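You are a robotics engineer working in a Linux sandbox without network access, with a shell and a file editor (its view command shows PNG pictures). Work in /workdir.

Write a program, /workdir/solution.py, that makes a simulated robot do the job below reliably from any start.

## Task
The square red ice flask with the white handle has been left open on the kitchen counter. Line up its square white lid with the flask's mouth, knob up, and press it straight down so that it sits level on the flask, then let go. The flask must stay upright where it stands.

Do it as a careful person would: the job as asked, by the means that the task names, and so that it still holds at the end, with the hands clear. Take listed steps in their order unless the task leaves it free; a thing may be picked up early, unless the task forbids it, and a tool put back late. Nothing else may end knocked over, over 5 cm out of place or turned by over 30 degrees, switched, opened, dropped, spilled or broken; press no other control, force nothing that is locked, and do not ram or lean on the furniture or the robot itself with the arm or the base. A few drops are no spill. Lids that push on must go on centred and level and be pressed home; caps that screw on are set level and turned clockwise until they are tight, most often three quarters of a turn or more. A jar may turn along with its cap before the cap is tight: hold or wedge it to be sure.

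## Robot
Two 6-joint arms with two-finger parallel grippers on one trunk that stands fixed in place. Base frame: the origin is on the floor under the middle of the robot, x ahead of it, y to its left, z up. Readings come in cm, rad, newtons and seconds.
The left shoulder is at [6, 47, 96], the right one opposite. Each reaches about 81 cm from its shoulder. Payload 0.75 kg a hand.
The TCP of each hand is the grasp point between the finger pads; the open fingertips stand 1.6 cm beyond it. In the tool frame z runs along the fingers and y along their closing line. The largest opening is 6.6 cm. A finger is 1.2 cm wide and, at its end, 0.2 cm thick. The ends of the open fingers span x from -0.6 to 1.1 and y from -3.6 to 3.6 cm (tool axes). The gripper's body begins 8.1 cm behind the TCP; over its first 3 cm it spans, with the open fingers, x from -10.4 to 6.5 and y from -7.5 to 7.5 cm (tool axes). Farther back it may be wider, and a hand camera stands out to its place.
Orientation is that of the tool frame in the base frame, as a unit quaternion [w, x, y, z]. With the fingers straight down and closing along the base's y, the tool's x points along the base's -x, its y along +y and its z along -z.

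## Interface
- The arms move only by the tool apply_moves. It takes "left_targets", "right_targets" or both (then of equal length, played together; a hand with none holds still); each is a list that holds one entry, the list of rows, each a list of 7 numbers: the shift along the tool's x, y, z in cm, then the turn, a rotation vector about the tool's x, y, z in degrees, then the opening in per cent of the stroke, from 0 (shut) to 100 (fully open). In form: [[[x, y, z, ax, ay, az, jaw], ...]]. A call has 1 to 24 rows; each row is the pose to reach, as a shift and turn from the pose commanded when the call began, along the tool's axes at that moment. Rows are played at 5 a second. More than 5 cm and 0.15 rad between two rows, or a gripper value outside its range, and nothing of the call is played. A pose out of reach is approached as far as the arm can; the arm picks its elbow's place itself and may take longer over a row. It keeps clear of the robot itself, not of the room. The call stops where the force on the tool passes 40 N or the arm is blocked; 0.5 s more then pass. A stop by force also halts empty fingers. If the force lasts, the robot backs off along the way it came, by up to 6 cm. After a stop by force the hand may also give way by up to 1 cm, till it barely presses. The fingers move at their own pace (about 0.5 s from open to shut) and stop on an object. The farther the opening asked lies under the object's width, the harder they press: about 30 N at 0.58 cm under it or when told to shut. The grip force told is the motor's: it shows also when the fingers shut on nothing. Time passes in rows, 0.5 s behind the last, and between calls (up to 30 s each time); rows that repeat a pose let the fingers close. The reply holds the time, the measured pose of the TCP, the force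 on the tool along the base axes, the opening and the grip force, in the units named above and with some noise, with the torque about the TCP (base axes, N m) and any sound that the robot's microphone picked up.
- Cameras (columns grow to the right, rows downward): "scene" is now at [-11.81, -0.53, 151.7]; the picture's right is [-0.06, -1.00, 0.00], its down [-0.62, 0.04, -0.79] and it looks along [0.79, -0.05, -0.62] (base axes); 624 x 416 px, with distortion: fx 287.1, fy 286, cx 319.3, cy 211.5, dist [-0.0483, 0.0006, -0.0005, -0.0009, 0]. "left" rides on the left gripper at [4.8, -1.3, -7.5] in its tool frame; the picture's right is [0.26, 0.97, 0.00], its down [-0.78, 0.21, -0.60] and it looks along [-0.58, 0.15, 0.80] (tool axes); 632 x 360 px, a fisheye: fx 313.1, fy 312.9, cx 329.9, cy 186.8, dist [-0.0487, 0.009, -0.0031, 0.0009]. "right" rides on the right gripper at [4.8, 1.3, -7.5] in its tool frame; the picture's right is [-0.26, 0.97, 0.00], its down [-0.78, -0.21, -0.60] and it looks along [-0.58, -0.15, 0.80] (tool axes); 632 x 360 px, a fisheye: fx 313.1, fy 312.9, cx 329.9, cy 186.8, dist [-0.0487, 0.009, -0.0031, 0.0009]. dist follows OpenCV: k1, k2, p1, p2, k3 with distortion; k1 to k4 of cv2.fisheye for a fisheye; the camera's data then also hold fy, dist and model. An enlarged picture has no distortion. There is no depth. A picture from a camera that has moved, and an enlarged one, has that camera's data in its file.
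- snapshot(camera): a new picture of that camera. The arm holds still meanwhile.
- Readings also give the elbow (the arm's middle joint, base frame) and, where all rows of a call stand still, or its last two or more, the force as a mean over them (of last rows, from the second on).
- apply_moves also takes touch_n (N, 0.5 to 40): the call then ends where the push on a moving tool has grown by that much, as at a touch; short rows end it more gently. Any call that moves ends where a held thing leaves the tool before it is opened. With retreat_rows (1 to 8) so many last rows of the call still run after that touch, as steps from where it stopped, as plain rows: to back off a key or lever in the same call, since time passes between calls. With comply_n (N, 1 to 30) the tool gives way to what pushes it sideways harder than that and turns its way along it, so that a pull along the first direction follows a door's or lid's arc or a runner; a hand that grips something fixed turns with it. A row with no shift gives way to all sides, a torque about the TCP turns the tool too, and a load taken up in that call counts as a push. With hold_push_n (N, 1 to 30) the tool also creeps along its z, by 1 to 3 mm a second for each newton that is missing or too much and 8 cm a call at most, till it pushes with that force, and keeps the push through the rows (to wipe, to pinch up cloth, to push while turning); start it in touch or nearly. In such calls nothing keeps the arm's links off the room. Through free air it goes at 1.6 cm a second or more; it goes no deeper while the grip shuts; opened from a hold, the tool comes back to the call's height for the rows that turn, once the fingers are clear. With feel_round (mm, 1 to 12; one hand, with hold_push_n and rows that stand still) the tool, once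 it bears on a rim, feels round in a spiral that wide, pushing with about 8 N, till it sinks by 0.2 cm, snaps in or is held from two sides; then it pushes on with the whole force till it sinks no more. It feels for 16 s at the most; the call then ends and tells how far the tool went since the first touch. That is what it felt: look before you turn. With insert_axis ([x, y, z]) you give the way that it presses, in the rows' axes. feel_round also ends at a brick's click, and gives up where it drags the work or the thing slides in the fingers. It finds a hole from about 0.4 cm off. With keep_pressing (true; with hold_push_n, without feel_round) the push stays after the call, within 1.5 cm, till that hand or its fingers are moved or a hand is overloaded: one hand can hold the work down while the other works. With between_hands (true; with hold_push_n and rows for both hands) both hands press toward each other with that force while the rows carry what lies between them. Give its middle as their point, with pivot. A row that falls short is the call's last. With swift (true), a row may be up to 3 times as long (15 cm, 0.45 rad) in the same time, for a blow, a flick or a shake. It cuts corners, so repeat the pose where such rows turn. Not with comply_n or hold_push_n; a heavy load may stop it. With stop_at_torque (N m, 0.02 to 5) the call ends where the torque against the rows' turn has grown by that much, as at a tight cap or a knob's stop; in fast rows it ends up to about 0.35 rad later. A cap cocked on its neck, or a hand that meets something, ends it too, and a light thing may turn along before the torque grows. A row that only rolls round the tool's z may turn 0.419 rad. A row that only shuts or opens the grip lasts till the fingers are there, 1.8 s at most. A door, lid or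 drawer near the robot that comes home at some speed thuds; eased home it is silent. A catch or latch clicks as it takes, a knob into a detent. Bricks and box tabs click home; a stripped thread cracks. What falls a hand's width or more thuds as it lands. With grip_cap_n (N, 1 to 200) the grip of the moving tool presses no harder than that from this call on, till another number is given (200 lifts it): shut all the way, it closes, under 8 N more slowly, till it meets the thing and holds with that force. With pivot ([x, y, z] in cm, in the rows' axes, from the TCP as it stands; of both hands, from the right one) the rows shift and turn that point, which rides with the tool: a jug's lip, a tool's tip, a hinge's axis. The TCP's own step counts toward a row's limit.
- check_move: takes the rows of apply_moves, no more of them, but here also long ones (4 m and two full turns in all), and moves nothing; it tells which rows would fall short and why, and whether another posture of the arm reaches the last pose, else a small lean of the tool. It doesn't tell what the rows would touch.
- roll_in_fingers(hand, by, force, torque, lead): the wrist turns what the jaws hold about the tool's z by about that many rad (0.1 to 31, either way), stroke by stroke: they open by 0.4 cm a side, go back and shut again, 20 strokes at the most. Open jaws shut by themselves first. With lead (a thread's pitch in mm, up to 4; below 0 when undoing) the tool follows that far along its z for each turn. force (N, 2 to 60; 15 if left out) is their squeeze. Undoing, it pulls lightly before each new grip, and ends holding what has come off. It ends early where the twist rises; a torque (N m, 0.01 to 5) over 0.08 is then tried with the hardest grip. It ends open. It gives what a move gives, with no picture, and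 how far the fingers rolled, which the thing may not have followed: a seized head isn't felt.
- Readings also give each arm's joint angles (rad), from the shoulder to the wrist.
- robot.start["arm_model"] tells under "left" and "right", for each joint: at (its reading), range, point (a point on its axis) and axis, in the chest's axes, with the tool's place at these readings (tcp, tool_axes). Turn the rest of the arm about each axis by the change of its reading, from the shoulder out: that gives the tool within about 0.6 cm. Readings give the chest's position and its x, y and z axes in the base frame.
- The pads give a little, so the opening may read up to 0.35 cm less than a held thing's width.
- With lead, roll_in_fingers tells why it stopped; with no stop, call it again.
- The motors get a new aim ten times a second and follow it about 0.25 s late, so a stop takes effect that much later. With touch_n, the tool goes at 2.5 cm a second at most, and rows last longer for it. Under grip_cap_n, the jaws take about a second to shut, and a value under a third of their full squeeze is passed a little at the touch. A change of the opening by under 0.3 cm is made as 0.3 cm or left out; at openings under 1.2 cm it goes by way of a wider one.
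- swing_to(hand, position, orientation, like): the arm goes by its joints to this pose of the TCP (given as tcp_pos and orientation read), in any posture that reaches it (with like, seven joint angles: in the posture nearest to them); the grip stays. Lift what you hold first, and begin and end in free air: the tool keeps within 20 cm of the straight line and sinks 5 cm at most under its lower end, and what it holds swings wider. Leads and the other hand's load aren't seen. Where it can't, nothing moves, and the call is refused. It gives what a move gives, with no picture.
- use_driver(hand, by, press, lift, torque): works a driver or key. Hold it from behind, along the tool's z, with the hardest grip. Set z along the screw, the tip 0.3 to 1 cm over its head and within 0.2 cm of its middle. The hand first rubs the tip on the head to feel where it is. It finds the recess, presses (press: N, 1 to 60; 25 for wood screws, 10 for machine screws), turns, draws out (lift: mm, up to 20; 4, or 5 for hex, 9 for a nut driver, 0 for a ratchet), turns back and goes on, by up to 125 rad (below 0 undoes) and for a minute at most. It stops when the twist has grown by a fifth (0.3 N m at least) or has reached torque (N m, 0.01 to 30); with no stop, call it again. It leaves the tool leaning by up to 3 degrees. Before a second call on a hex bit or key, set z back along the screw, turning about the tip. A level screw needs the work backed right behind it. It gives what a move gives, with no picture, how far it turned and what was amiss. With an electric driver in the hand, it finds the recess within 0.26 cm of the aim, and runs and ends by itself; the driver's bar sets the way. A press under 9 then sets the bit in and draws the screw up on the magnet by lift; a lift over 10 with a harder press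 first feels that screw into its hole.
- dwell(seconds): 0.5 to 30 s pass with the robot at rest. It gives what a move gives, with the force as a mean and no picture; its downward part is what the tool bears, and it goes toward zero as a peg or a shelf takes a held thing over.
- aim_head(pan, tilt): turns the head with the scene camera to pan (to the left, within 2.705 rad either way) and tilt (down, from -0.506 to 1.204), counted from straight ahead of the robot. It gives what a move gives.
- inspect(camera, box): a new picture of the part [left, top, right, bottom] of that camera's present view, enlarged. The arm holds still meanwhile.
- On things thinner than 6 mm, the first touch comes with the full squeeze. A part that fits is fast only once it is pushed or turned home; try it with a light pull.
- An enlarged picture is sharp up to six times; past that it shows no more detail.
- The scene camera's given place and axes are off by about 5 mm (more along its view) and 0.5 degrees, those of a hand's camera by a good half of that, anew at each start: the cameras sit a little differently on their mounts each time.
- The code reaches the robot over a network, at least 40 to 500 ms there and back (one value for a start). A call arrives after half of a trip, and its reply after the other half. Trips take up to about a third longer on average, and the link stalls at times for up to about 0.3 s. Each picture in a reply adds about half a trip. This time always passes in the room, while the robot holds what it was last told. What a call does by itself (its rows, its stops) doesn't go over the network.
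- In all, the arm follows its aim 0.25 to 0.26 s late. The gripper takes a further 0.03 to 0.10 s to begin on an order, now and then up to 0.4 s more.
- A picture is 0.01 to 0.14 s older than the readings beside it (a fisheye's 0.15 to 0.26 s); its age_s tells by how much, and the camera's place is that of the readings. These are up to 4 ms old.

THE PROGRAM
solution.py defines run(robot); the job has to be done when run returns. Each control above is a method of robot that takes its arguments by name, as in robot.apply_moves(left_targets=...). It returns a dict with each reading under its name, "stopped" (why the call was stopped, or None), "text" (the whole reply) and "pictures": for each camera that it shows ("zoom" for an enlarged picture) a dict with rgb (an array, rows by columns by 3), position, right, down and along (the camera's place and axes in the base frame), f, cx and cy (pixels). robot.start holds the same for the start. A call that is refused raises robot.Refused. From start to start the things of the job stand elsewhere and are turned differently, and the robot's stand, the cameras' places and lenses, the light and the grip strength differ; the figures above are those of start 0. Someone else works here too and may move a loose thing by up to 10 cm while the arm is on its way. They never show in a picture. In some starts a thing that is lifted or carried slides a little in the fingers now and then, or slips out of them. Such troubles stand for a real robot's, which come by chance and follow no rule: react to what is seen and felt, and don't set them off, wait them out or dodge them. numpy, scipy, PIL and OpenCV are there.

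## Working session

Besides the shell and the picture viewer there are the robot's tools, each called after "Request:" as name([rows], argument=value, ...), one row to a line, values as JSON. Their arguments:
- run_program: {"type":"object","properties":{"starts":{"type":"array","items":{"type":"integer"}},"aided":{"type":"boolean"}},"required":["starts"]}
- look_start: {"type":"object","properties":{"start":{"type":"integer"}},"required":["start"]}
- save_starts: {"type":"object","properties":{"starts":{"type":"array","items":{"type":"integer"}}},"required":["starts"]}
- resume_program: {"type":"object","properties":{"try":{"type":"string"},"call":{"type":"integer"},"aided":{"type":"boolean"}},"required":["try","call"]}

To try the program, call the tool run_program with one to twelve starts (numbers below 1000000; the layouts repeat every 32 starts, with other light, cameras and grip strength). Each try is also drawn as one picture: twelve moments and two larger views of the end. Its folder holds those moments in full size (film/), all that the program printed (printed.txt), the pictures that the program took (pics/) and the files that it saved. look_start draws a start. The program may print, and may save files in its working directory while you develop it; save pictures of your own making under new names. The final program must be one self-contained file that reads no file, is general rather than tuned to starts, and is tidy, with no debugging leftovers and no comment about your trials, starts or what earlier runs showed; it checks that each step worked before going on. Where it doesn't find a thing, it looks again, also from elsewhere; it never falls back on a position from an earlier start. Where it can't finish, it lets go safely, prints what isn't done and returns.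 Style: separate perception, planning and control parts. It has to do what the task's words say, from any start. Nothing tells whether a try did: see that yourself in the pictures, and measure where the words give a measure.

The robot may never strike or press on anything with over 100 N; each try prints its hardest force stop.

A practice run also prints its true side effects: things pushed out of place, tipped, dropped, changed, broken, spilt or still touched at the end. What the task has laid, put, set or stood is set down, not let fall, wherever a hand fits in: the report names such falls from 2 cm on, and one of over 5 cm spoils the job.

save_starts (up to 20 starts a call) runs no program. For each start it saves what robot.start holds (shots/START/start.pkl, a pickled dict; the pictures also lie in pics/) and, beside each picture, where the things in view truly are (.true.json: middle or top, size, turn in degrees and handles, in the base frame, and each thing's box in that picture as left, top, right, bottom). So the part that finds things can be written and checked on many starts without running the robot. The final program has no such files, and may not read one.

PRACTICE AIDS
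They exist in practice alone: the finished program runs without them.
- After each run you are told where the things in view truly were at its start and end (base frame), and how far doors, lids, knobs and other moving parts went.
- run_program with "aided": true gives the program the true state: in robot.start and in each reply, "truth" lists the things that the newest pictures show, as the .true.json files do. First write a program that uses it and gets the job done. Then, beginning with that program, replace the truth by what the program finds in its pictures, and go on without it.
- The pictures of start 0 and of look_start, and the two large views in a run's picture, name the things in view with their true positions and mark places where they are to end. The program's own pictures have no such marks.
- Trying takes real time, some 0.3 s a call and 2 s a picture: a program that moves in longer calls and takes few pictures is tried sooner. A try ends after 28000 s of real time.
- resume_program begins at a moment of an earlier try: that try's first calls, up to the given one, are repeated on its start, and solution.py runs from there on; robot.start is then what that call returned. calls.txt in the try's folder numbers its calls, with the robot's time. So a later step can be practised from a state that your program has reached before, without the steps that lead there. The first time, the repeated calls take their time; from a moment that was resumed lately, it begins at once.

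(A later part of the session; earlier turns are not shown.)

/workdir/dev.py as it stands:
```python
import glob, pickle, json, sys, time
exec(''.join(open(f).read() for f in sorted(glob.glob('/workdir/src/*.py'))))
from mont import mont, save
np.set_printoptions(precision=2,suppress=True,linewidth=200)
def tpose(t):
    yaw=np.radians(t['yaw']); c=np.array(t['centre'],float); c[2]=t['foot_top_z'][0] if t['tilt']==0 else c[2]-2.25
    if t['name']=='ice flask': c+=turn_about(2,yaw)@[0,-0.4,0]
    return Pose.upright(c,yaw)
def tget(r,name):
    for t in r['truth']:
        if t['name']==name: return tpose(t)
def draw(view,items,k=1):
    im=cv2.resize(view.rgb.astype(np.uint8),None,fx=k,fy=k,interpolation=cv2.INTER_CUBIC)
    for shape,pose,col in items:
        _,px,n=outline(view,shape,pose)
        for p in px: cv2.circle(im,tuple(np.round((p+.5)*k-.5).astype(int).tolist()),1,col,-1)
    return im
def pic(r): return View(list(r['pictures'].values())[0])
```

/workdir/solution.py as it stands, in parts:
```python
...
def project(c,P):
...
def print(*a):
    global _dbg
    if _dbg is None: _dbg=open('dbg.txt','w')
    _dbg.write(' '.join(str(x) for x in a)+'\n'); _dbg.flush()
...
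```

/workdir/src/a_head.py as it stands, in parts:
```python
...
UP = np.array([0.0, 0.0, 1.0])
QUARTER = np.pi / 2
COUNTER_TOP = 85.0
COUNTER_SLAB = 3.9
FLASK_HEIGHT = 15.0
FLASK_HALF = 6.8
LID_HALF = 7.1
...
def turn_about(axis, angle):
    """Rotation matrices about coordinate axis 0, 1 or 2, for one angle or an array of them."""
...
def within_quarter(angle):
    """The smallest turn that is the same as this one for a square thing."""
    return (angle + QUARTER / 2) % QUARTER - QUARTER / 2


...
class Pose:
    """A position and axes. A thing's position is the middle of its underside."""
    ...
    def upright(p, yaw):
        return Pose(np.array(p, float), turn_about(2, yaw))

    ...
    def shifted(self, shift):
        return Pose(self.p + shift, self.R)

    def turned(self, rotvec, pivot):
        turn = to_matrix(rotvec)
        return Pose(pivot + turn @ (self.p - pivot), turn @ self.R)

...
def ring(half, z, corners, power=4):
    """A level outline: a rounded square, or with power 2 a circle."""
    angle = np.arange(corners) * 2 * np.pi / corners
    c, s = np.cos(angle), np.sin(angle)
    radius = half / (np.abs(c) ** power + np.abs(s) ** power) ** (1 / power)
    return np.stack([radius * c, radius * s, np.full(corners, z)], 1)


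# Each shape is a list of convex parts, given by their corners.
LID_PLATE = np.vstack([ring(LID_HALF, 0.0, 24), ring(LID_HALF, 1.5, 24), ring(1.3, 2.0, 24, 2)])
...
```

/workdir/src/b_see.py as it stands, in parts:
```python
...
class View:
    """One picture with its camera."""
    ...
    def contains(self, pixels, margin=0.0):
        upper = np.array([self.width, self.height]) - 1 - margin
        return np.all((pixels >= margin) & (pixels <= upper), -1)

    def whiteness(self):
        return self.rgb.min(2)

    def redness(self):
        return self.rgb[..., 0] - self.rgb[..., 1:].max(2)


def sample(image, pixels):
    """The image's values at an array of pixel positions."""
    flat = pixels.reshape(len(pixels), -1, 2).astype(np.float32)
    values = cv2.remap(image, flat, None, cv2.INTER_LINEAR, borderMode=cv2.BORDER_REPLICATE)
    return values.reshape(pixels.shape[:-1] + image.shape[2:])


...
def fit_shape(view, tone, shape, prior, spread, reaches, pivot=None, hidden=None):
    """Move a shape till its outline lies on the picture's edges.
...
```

View /workdir/view/a.png

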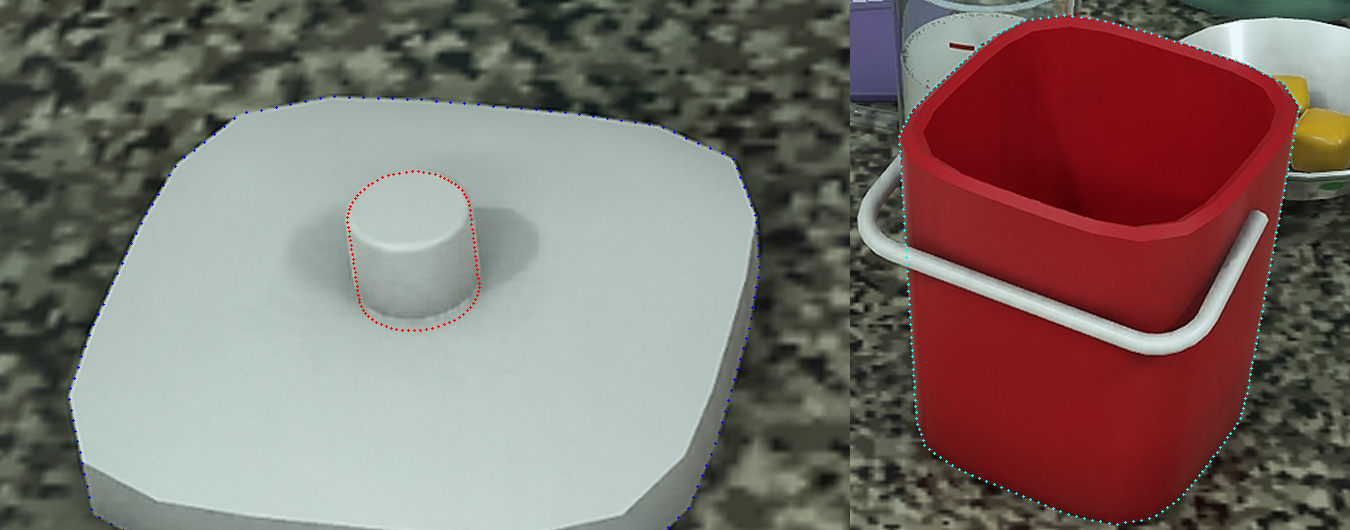

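```bash
cd /workdir
python3 - <<'E'
s=open('src/a_head.py').read()
s=s[:s.index('# Each shape is a list')]+'''def block(xs, ys, zs):
    return np.array([[x, y, z] for x in xs for y in ys for z in zs], float)


# Each shape is a list of convex parts, given by their corners.
LID_PLATE = np.vstack([ring(LID_HALF, 0.0, 24), ring(LID_HALF, 1.65, 24), ring(1.35, 2.3, 24, 2)])
LID_KNOB = np.vstack([ring(1.35, 2.3, 24, 2), ring(1.35, 4.35, 24, 2), ring(1.2, 4.5, 24, 2)])
LID_SHAPE = [LID_PLATE, LID_KNOB]
FLASK_SHAPE = [np.vstack([ring(6.2, 0.0, 28), ring(FLASK_HALF, FLASK_HEIGHT, 28)])]

# The open hand, in tool axes.
HAND_FINGERS = np.vstack([block((-0.5, 0.5), (-3.6, 3.6), (1.6,)), block((-2.8, 3.0), (-6.0, 6.0), (-5.2, -8.1))])
HAND_RAIL = block((-2.8, 2.8), (-7.5, -4.0, 4.0, 7.5), (-8.1, -11.1))
HAND_CAMERA = np.vstack([block((6.6,), (-2.3, 2.3), (-8.3,)), block((2.8, 5.7), (-2.3, 2.3), (-7.1, -9.6))])
HAND_BRACKET = block((-10.4, -2.8), (-2.6, 2.6), (-9.0, -14.5))
HAND_WRIST = block((-3.3, 3.3), (-4.2, 4.2), (-11.1, -16.0, -22.0))
HAND_SHAPE = [HAND_FINGERS, HAND_RAIL, HAND_CAMERA, HAND_BRACKET, HAND_WRIST]


@dataclass(frozen=True)
class World:
    """Where the things stand, and the x of the counter's front edge."""
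    edge: float
    flask: Pose
    lid: Pose

    @property
    def seat(self):
        """The lid's pose when it closes the flask."""
        return self.flask.shifted(FLASK_HEIGHT * UP)


class Kinematics:
    """One arm: waist, shoulder and elbow place the wrist, whose three joints meet in a point.

    Poses may come in arrays. The main angles are the heading, the upper arm's lean from
    upright and the forearm's bend from straight.
    """

    def __init__(self, start, hand):
        model = start["arm_model"][hand]
        shoulder, elbow, wrist = np.array(model["point"], float)[[1, 3, 5]]
        self.shoulder = shoulder + start["chest position"]
        self.upper = np.linalg.norm(elbow - shoulder)
        self.fore = np.linalg.norm(wrist - elbow)
        self.tool = np.linalg.norm(model["tcp"] - wrist)

    def wrist(self, p, R):
        return p - self.tool * R[..., 2] - self.shoulder

    def main_angles(self, p, R):
        x, y, z = np.moveaxis(self.wrist(p, R), -1, 0)
        a, b = self.upper, self.fore
        d = np.clip(np.sqrt(x * x + y * y + z * z), 10.0, a + b - 1e-3)
        lean = np.arctan2(np.hypot(x, y), z) - np.arccos((a * a + d * d - b * b) / (2 * a * d))
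        bend = np.arccos((d * d - a * a - b * b) / (2 * a * b))
        return np.stack([np.arctan2(y, x), lean, bend], -1)

    def forearm_axes(self, angles):
        """Axes whose z runs along the forearm and whose y is the elbow's axis."""
        return turn_about(2, angles[..., 0]) @ turn_about(1, angles[..., 1] + angles[..., 2])

    def elbow(self, angles):
        return self.shoulder + self.upper * (turn_about(2, angles[0]) @ turn_about(1, angles[1]))[:, 2]

    def pose(self, angles, R):
        """The tool's pose at these main angles, with these tool axes."""
        return Pose(self.elbow(angles) + self.fore * self.forearm_axes(angles)[:, 2] + self.tool * R[:, 2], R)

    def wrist_angles(self, p, R):
        """The forearm's roll and the wrist's bend."""
        fingers = np.einsum("...ji,...j->...i", self.forearm_axes(self.main_angles(p, R)), R[..., 2])
        return np.arctan2(fingers[..., 1], fingers[..., 0]), np.arccos(np.clip(fingers[..., 2], -1.0, 1.0))

    def shape(self, tool):
        """The hand and the forearm as convex parts in the base frame."""
        angles = self.main_angles(tool.p, tool.R)
        forearm = Pose(self.elbow(angles), self.forearm_axes(angles))
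        return [tool.place(part) for part in HAND_SHAPE] + [forearm.place(block((-4, 4), (-4.5, 4.5), (-4, self.fore)))]


'''
open('src/a_head.py','w').write(s)
E
cat > src/c_find.py <<'E'
def find_counter_edge(view):
    """The x where the stone slab begins above the red cabinets, or None."""
    x, y = np.meshgrid(np.arange(35.0, 75.0, 0.1), np.arange(-45.0, 45.0, 1.0), indexing="ij")
    pixels = view.project(np.stack([x, y, np.full_like(x, COUNTER_TOP - COUNTER_SLAB)], -1))
    profile = np.median(sample(view.whiteness() - view.redness(), pixels), 1)
    means = np.convolve(profile, np.ones(20) / 20, "valid")
    rise = means[20:] - means[:-20]
    return float(x[rise.argmax() + 20, 0]) if rise.max() > 15 else None


def guess_flasks(view, edge):
    """Rough places of large, strongly red things that stand on the counter, likeliest first."""
    x, y = np.meshgrid(np.arange(edge, edge + 60.0, 0.5), np.arange(-70.0, 70.0, 0.5), indexing="ij")
    pixels = view.project(np.stack([x, y, np.full_like(x, COUNTER_TOP)], -1))
    red = (view.redness() > 0.5 * view.rgb[..., 0] + 5).astype(np.float32)
    mask = ((sample(red, pixels) > 0.5) & view.contains(pixels)).astype(np.uint8)
    mask = cv2.morphologyEx(mask, cv2.MORPH_OPEN, np.ones((3, 3), np.uint8))
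    count, labels, stats, _ = cv2.connectedComponentsWithStats(mask)
    guesses = []
    for k in sorted(range(1, count), key=lambda k: -stats[k, cv2.CC_STAT_AREA])[:2]:
        if stats[k, cv2.CC_STAT_AREA] > 200:
            points = np.stack([x[labels == k], y[labels == k]], 1)
            away = points.mean(0) - view.position[:2]
            away /= np.linalg.norm(away)
            aside = np.array([-away[1], away[0]])
            depth = points @ away
            middle = depth.min() + 0.97 * FLASK_HALF
            foot = points[depth < middle + 2.0] @ aside
            guesses.append(np.r_[middle * away + 0.5 * (foot.min() + foot.max()) * aside, COUNTER_TOP])
    return guesses


def guess_lids(view, edge, level):
    """Rough places of even, white patches of the lid's size at this level, likeliest first."""
    x, y = np.meshgrid(np.arange(edge - 12.0, edge + 42.0, 0.5), np.arange(-75.0, 75.0, 0.5), indexing="ij")
    pixels = view.project(np.stack([x, y, np.full_like(x, level + 1.3)], -1))
    white = sample(view.whiteness(), pixels) * view.contains(pixels)
    radius = np.hypot(*np.mgrid[-11:11.1:0.5, -11:11.1:0.5])

    def mean_over(image, area):
        return cv2.filter2D(image, -1, area.astype(np.float32) / area.sum())

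    inside = mean_over(white, radius < 6.0)
    uneven = np.sqrt(np.maximum(mean_over(white ** 2, radius < 6.0) - inside ** 2, 0.0))
    score = inside - uneven - mean_over(white, (radius > 9.0) & (radius < 11.0))
    score[(x < edge - 2.0) | (x > edge + 32.0)] = 0.0
    guesses = []
    while len(guesses) < 3 and score.max() > 10:
        best = np.unravel_index(score.argmax(), score.shape)
        guesses.append(np.array([x[best], y[best], level]))
        score[np.hypot(x - x[best], y - y[best]) < 10.0] = 0.0
    return guesses


STANDING = (2.0, 2.0, 1.0, 0.01, 0.01, 0.3)     # how far a fit may stray for a thing that stands level
WIDE_SEARCH = (30, 20, 10, 5, 3, 3)
NARROW_SEARCH = (10, 5, 3, 3)


def fit_standing(view, tone, shape, place, hidden=None):
    """The best fit near this place, whichever way the thing is turned."""
    fits = [fit_shape(view, tone, shape, Pose.upright(place, yaw), STANDING, WIDE_SEARCH, hidden=hidden)
            for yaw in np.arange(4) * QUARTER / 4]
    return max(fits, key=lambda fit: fit.support)


E
cat > src/d_plan.py <<'E'
# ======================================================================================
# Planning
# ======================================================================================

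GRIP_HEIGHT = 3.6       # where the fingers' middle line crosses the knob, above the lid's underside
GRIP_LEAD = 0.3         # how far beyond the TCP it does so
LIFT = 3.0              # the gap under a carried lid
HIGH_ROAD = 110.0       # an empty hand travels this high
PITCHES = np.radians([25, 28, 31, 35, 40, 45, 50])
RELAY_COST = 4.0
HOPELESS = 1e3

HAND_POINTS = np.vstack(HAND_SHAPE)
LID_POINTS = ring(LID_HALF, 0.0, 16)


def tool_axes(heading, pitch):
    """Fingers that point along the heading and down by the pitch, with the hand's camera below."""
    return turn_about(2, heading) @ turn_about(1, QUARTER + np.asarray(pitch))


def tool_at(lid_p, heading, pitch):
    """The position and axes of a tool that holds the knob of a level lid."""
    R = tool_axes(heading, pitch)
    return lid_p + GRIP_HEIGHT * UP - GRIP_LEAD * R[..., 2], R


def approach_steps(lid_p, heading, pitch):
    """The tool's way in to the knob: high up, at a look from afar, at a close look, and there."""
    ahead = turn_about(2, heading)[..., 0]
    steep = np.maximum(pitch, np.radians(45))
    far = lid_p - 7.0 * ahead + 6.0 * UP
    high = far + np.maximum(HIGH_ROAD - GRIP_HEIGHT - far[..., 2:], 0.0) * UP - 3.0 * ahead
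    return [tool_at(high, heading, steep), tool_at(far, heading, steep),
            tool_at(lid_p - 2.0 * ahead + 2.2 * UP, heading, pitch), tool_at(lid_p, heading, pitch)]


def flask_distance(flask, points):
    """How far points are from the flask, with room for its handle on any side."""
    local = (points - flask.p) @ flask.R
    x, y, z = np.abs(local[..., 0]), np.abs(local[..., 1]), local[..., 2]

    def rounded_square(half, corner):
        dx, dy = x - half + corner, y - half + corner
        return np.hypot(np.maximum(dx, 0), np.maximum(dy, 0)) + np.minimum(np.maximum(dx, dy), 0) - corner

    def slab(flat, low, high):
        return np.hypot(np.maximum(flat, 0), np.maximum(np.maximum(low - z, z - high), 0))

    return np.minimum(slab(rounded_square(FLASK_HALF, 3.7), 0.0, FLASK_HEIGHT), slab(rounded_square(8.0, 3.0), 8.5, 13.0))


def penalty(value, fine, limit):
    """0 while the value is on the good side of `fine`, rising to 4 at the limit, hopeless beyond."""
    excess = np.maximum((value - fine) / (limit - fine), 0.0)
    return 4.0 * excess ** 2 + HOPELESS * (excess > 1.0)


def posture_cost(arm, world, p, R):
    """The cost of tool poses (axes: option, step): stretch, wrist singularity, flask and counter."""
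    roll, bend = arm.wrist_angles(p, R)
    stretch = arm.upper + arm.fore - np.linalg.norm(arm.wrist(p, R), axis=-1)
    points = HAND_POINTS @ np.swapaxes(R, -1, -2) + p[..., None, :]
    camera = HAND_CAMERA @ np.swapaxes(R, -1, -2) + p[..., None, :]
    headroom = np.maximum(camera[..., 2] - COUNTER_TOP, world.edge - 1.0 - camera[..., 0])
    return (2.0 * penalty(stretch.min(1), 5.5, 0.6)
            + penalty(bend.min(1), 0.35, 0.08) + penalty(bend.max(1), 1.5, 1.9)
            + penalty(np.abs(roll).max(1), 1.5, 2.4)
            + 2.0 * penalty(flask_distance(world.flask, points).min((1, 2)), 3.0, 0.7)
            + 2.0 * penalty(headroom.min((1, 2)), 2.5, 0.6))


def lid_route(world, start, goal):
    """The lid's stations between two places: lifted, beside the flask at rim height, over the goal."""
    start, goal = np.broadcast_arrays(start, goal)
    over = goal + LIFT * UP
    lifted = start + np.where(start[..., 2:] < COUNTER_TOP + 2.0, LIFT, 0.0) * UP
    out = (start - world.flask.p) * [1, 1, 0]
    distance = np.linalg.norm(out, axis=-1, keepdims=True)
    beside = start - out * np.maximum(1.0 - 19.0 / (distance + 1e-6), 0.0)
    beside[..., 2] = np.maximum(over[..., 2], lifted[..., 2])
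    climbs = over[..., 2:] > COUNTER_TOP + FLASK_HEIGHT
    return lifted, np.where(climbs, beside, 0.5 * (lifted + over)), over


def turned_share(route):
    """The share of its turn that the lid has made at the middle station of its route."""
    first, second = (np.linalg.norm((b - a)[..., :2], axis=-1) for a, b in zip(route, route[1:]))
    return first / (first + second + 1e-6)


def carry_cost(arm, world, start, yaw, goal, turn, heading, pitch, holding):
    """The cost of carrying the lid. All but the first two and the last argument hold one entry an option."""
    route = lid_route(world, start, goal)
    places = np.stack([*route, goal], 1)
    turns = turn[:, None] * np.stack(np.broadcast_arrays(0.0, turned_share(route), 1.0, 1.0), 1)
    blend = np.stack([np.interp(np.arange(10) / 3, np.arange(4), row) for row in np.eye(4)], 1)
    places, turns = blend @ places, turns @ blend.T
    p, R = tool_at(places, heading[:, None] + turns, pitch[:, None])
    if not holding:
        steps = approach_steps(start, heading, pitch)
        for (p0, R0), (p1, R1) in zip(steps, steps[1:]):
            p = np.concatenate([p, np.stack([p0, 0.5 * (p0 + p1), p1], 1)], 1)
            R = np.concatenate([R, np.stack([R0, R1, R1], 1)], 1)
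    rims = LID_POINTS @ np.swapaxes(turn_about(2, yaw[:, None] + turns), -1, -2) + places[..., None, :]
    gaps = flask_distance(world.flask, rims).min(2)
    gaps[places[..., 2] > world.seat.p[2] - 1.5] = np.inf
    return (posture_cost(arm, world, p, R)
            + 2.0 * penalty(gaps.min(1), np.minimum(2.5, gaps[:, 0]), np.minimum(0.7, gaps[:, 0] - 0.5))
            + penalty(np.maximum(np.abs(heading), np.abs(heading + turn)), 1.05, 1.5)
            + ((pitch - np.radians(38)) / 0.4) ** 2 + 0.5 * turn ** 2)


def combinations(*values):
    """Every combination of the values' entries, as one array each."""
    picks = np.meshgrid(*[np.arange(len(v)) for v in values], indexing="ij")
    return [np.asarray(v)[pick.ravel()] for v, pick in zip(values, picks)]


@dataclass(frozen=True)
class Carry:
    """One hand takes the lid from this heading and pitch, turns it and sets it at the goal."""
    hand: str
    heading: float
    pitch: float
    turn: float
    goal: np.ndarray
    closes: bool
    cost: float


def heading_to(arm, place):
    return np.arctan2(place[..., 1] - arm.shoulder[1], place[..., 0] - arm.shoulder[0])


def in_range(arm, places):
    return np.linalg.norm(places - arm.shoulder, axis=-1) < arm.upper + arm.fore + arm.tool - 1.0


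def best_carry(arms, world, goal, goal_yaw, grip):
    """The cheapest way to bring the lid to the goal. `grip` is the carry of a hand that holds it."""
    best = None
    for hand, arm in arms.items():
        if (grip and hand != grip.hand) or not in_range(arm, np.array([goal, world.lid.p])).all():
            continue
        headings = [grip.heading] if grip else heading_to(arm, world.lid.p) + np.radians(np.arange(-70, 71, 4))
        turns = within_quarter(goal_yaw - world.lid.yaw) + QUARTER * np.array([-1, 0, 1])
        heading, pitch, turn = combinations(headings, [grip.pitch] if grip else PITCHES, turns)
        each = np.ones(len(turn))
        cost = carry_cost(arm, world, np.outer(each, world.lid.p), each * world.lid.yaw, np.outer(each, goal),
                          turn, heading, pitch, grip is not None)
        k = cost.argmin()
        if cost[k] < (best.cost if best else HOPELESS):
            closes = goal[2] > COUNTER_TOP + FLASK_HEIGHT / 2
            best = Carry(hand, heading[k], pitch[k], turn[k], goal, closes, cost[k])
    return best


def relay_spots(arms, world):
    """Places on the counter from which some arm can close the flask: (cost, place, yaw), cheapest first."""
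    x, y = combinations(world.edge + np.array([4.0, 5.5, 7.0, 9.0]), np.arange(-12.0, 20.0, 1.5))
    places = np.stack([x, y, np.full_like(x, COUNTER_TOP)], 1)
    places = places[flask_distance(world.flask, places) > LID_HALF + 1.0]
    spots = []
    for arm in arms.values():
        if not in_range(arm, world.seat.p):
            continue
        for place in places[np.logical_and.reduce([in_range(each, places) for each in arms.values()])]:
            heading, last, pitch = combinations(heading_to(arm, place) + np.radians(np.arange(-30, 31, 10)),
                                                heading_to(arm, world.seat.p) + np.radians([-20, -10, 0, 10, 20]), PITCHES)
            each = np.ones(len(pitch))
            yaw = world.flask.yaw - (last - heading)
            cost = carry_cost(arm, world, np.outer(each, place), yaw, np.outer(each, world.seat.p),
                              last - heading, heading, pitch, False)
            rims = LID_POINTS @ np.swapaxes(turn_about(2, yaw), -1, -2) + place + 10.0 * UP
            cost += 2.0 * penalty(flask_distance(world.flask, rims).min(1), 2.5, 0.7)
            cost += penalty(place[0] - world.edge, 8.0, 3.5)
            if cost.min() < HOPELESS:
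                spots.append((cost.min(), place, yaw[cost.argmin()]))
    return sorted(spots, key=lambda spot: spot[0])


def plan_carry(arms, world, grip=None):
    """The next carry: onto the flask, or to a spot from where that is much easier. None if there is none."""
    best = best_carry(arms, world, world.seat.p, world.flask.yaw, grip)
    total = best.cost if best else HOPELESS
    if total > RELAY_COST and world.lid.p[2] < world.seat.p[2] - 2.0 or grip and not best:
        for cost, place, yaw in relay_spots(arms, world)[:15]:
            if cost + RELAY_COST >= total:
                break
            carry = best_carry(arms, world, place, yaw, grip)
            if carry and carry.cost + cost + RELAY_COST < total:
                best, total = carry, carry.cost + cost + RELAY_COST
    return best


E
cat > tplan.py <<'E'
from dev import *
def info(arms,w,c):
    arm=arms[c.hand]; r=lid_route(w,w.lid.p,c.goal); sh=turned_share(r)
    P=[tool_at(p,c.heading+t*c.turn,c.pitch) for p,t in zip([w.lid.p,*r,c.goal],[0,0,sh,1,1])]
    return '%s %s head %.0f (off %.0f) pitch %.0f turn %.0f cost %.1f wr %s'%(c.hand[0],'CLOSE' if c.closes else c.goal[:2].round(1),np.degrees(c.heading),np.degrees(c.heading-heading_to(arm,w.lid.p)),np.degrees(c.pitch),np.degrees(c.turn),c.cost,np.array([np.linalg.norm(arm.wrist(*p)) for p in P]).round(1))
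if __name__=='__main__':
  for s in range(32):
    d=pickle.load(open(f'shots/{s}/start.pkl','rb')); t=json.load(open(f'shots/{s}/pics/000_scene.true.json'))['things']
    arms={h:Kinematics(d,h) for h in ('left','right')}; e=find_counter_edge(View(d['pictures']['scene']))
    w=World(e,tpose(t[1]),tpose(t[0])); t0=time.time(); out=[]
    for k in range(3):
        c=plan_carry(arms,w)
        if c is None: out.append('NONE'); break
        out.append(info(arms,w,c))
        if c.closes: break
        w=World(e,w.flask,Pose.upright(c.goal,w.lid.yaw+c.turn))
    print(s,'e%.1f'%e,'%.1fs'%(time.time()-t0),' | '.join(out if len(out)==1 else [out[0].split(' wr')[0]]+out[1:]))
E
python3 tplan.py
```

```text
0 e55.6 1.6s l [59.6  4.5] head -61 (off -30) pitch 40 turn 12 cost 0.0 | r CLOSE head 34 (off -10) pitch 28 turn 4 cost 8.2 wr [56.8 57.  59.5 54.4 53.4]
1 e49.9 1.4s l [53.9  4.5] head -57 (off -22) pitch 45 turn 40 cost 0.3 | r CLOSE head 25 (off -22) pitch 25 turn -16 cost 1.8 wr [53.8 53.9 56.8 51.2 50.1]
2 e50.2 3.5s l [54.2  7.5] head -61 (off -30) pitch 45 turn 38 cost 0.3 | r CLOSE head 27 (off -22) pitch 25 turn -15 cost 5.3 wr [56.2 56.3 58.7 50.1 49. ]
3 e49.3 0.4s l CLOSE head -1 (off 26) pitch 25 turn -38 cost 10.9 wr [49.4 49.5 53.1 59.4 58.5]
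4 e49.5 1.2s l [53.5  7.5] head -17 (off 14) pitch 45 turn -38 cost 0.3 | r CLOSE head 35 (off -14) pitch 28 turn 15 cost 5.5 wr [55.1 55.3 58.6 57.6 56.6]
5 e49.2 1.4s l [54.7  1.5] head 11 (off 30) pitch 40 turn -41 cost 0.3 | r CLOSE head 31 (off -14) pitch 31 turn -6 cost 1.1 wr [52.1 52.4 56.1 53.  51.8]
6 e49.7 0.1s r CLOSE head 26 (off -18) pitch 31 turn -36 cost 0.7 wr [52.9 53.1 55.1 50.  48.8]
7 e50.5 1.6s l [57.5  1.5] head -59 (off -38) pitch 40 turn 26 cost 0.2 | r CLOSE head 29 (off -14) pitch 31 turn 23 cost 1.2 wr [54.1 54.4 56.3 50.1 48.9]
8 e55.1 0.6s NONE
9 e56.0 0.2s NONE
10 e49.6 1.1s l [53.6  6. ] head -19 (off 14) pitch 40 turn 11 cost 0.0 | r CLOSE head 34 (off -14) pitch 28 turn 23 cost 2.5 wr [54.1 54.3 56.5 52.7 51.6]
11 e49.7 0.2s l CLOSE head -49 (off -22) pitch 28 turn 5 cost 7.4 wr [46.6 46.8 51.  59.1 58.2]
12 e49.9 1.3s l [53.9  9. ] head -11 (off 18) pitch 40 turn 22 cost 0.1 | r CLOSE head 59 (off 10) pitch 28 turn -45 cost 11.8 wr [56.2 56.4 59.5 59.5 58.6]
13 e50.9 1.6s l [56.4  1.5] head 18 (off 42) pitch 40 turn -49 cost 0.4 | r CLOSE head 26 (off -18) pitch 28 turn 22 cost 1.5 wr [53.3 53.5 55.8 55.1 54.1]
14 e50.0 0.8s l CLOSE head -47 (off -18) pitch 28 turn -7 cost 10.0 wr [46.4 46.6 51.6 59.9 59. ]
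15 e48.5 2.0s l [54.   4.5] head -57 (off -22) pitch 45 turn 30 cost 0.2 | r CLOSE head 33 (off -14) pitch 31 turn 24 cost 1.7 wr [53.8 54.  56.8 50.9 49.8]
16 e50.1 1.6s l [55.6  4.5] head -56 (off -22) pitch 40 turn -1 cost 0.0 | r CLOSE head 28 (off -18) pitch 28 turn -16 cost 2.5 wr [54.8 55.  56.8 48.1 46.9]
17 e50.6 0.3s l CLOSE head -36 (off -10) pitch 28 turn -10 cost 12.5 wr [47.5 47.7 51.8 60.  59. ]
18 e50.0 0.5s l CLOSE head -3 (off 22) pitch 25 turn -36 cost 12.2 wr [47.2 47.3 52.2 59.8 58.9]
19 e48.9 2.0s l [55.9  3. ] head -23 (off 14) pitch 35 turn 2 cost 0.0 | r CLOSE head 31 (off -14) pitch 35 turn 2 cost 0.6 wr [54.8 55.1 55.7 46.4 45.1]
20 e50.8 0.1s r CLOSE head 30 (off -14) pitch 31 turn -19 cost 1.9 wr [55.5 55.7 57.1 52.3 51.1]
21 e49.6 2.3s l [53.6 10.5] head -13 (off 18) pitch 40 turn 28 cost 0.1 | r CLOSE head 40 (off -10) pitch 25 turn 4 cost 10.4 wr [56.7 56.8 59.2 54.6 53.6]
22 e55.4 1.5s l [59.4  3. ] head -2 (off 26) pitch 40 turn -30 cost 0.1 | r CLOSE head 25 (off -18) pitch 25 turn 14 cost 7.6 wr [56.  56.1 58.8 57.3 56.4]
23 e49.5 1.4s l [55.   1.5] head 17 (off 42) pitch 40 turn -47 cost 0.3 | r CLOSE head 31 (off -14) pitch 31 turn 14 cost 1.2 wr [52.4 52.6 56.2 54.3 53.3]
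24 e50.6 2.3s l [54.6 10.5] head -51 (off -26) pitch 40 turn -5 cost 0.0 | r CLOSE head 40 (off -10) pitch 25 turn -15 cost 13.9 wr [57.3 57.4 59.8 53.5 52.5]
25 e49.0 2.7s l [53.   7.5] head -48 (off -22) pitch 45 turn 39 cost 0.3 | r CLOSE head 27 (off -22) pitch 25 turn -4 cost 5.8 wr [55.4 55.5 58.6 55.  54.1]
26 e50.6 2.0s l [54.6  9. ] head -58 (off -42) pitch 50 turn 26 cost 0.4 | r CLOSE head 35 (off -14) pitch 28 turn 14 cost 4.4 wr [57.  57.2 58.1 50.  48.9]
27 e48.2 3.4s l [52.2  9. ] head -16 (off 18) pitch 40 turn -1 cost 0.0 | r CLOSE head 36 (off -14) pitch 28 turn -26 cost 5.7 wr [55.5 55.7 58.7 56.4 55.4]
28 e50.2 1.4s l [55.7  0. ] head -57 (off -26) pitch 40 turn 40 cost 0.3 | r CLOSE head 25 (off -18) pitch 31 turn -5 cost 1.3 wr [52.2 52.5 56.2 53.4 52.3]
29 e49.4 1.4s l [56.4  0. ] head -55 (off -34) pitch 40 turn -3 cost 0.0 | r CLOSE head 29 (off -14) pitch 31 turn -6 cost 1.2 wr [52.3 52.6 56.3 54.4 53.4]
30 e49.9 3.1s l [53.9  9. ] head -11 (off 18) pitch 40 turn 5 cost 0.0 | r CLOSE head 27 (off -22) pitch 25 turn -15 cost 6.9 wr [57.1 57.2 59.3 50.2 49.1]
31 e51.9 0.5s NONE
```

```bash
cd /workdir && ls -la . src
```

```text
.:
total 104
drwxr-xr-x  8 agent agent 4096 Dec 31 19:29 .
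drwxr-xr-x 22 root  root  4096 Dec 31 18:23 ..
-rw-r--r--  1 agent agent 7847 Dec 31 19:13 base.py
-rw-r--r--  1 agent agent 1004 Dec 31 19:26 cal.py
-rw-r--r--  1 agent agent  980 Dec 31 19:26 cal2.py
-rw-r--r--  1 agent agent  870 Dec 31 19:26 dev.py
-rw-r--r--  1 agent agent 1563 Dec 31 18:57 e1.py
-rw-r--r--  1 agent agent 1396 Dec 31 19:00 e2.py
-rw-r--r--  1 agent agent  602 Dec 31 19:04 e3.py
-rw-r--r--  1 agent agent 1452 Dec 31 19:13 e4.py
-rw-r--r--  1 agent agent  633 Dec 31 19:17 e5.py
-rw-r--r--  1 agent agent  786 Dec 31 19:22 e6.py
-rw-r--r--  1 agent agent 1268 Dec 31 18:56 mont.py
drwxr-xr-x  2 agent agent 4096 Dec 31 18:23 pics
drwxr-xr-x 20 agent agent 4096 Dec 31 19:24 runs
-rw-r--r--  1 agent agent  396 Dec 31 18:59 sh.py
drwxr-xr-x 34 agent agent 4096 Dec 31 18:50 shots
-rw-r--r--  1 agent agent 8633 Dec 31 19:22 solution.py
drwxr-xr-x  2 agent agent 4096 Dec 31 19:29 src
drwxr-xr-x  3 agent agent 4096 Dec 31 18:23 start0
-rw-r--r--  1 agent agent 1196 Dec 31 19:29 tplan.py
drwxr-xr-x  2 agent agent 4096 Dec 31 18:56 view

src:
total 40
drwxr-xr-x 2 agent agent 4096 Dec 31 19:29 .
drwxr-xr-x 8 agent agent 4096 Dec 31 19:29 ..
-rw-r--r-- 1 agent agent 6830 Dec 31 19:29 a_head.py
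-rw-r--r-- 1 agent agent 7383 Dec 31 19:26 b_see.py
-rw-r--r-- 1 agent agent 3389 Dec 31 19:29 c_find.py
-rw-r--r-- 1 agent agent 9667 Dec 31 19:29 d_plan.py
```

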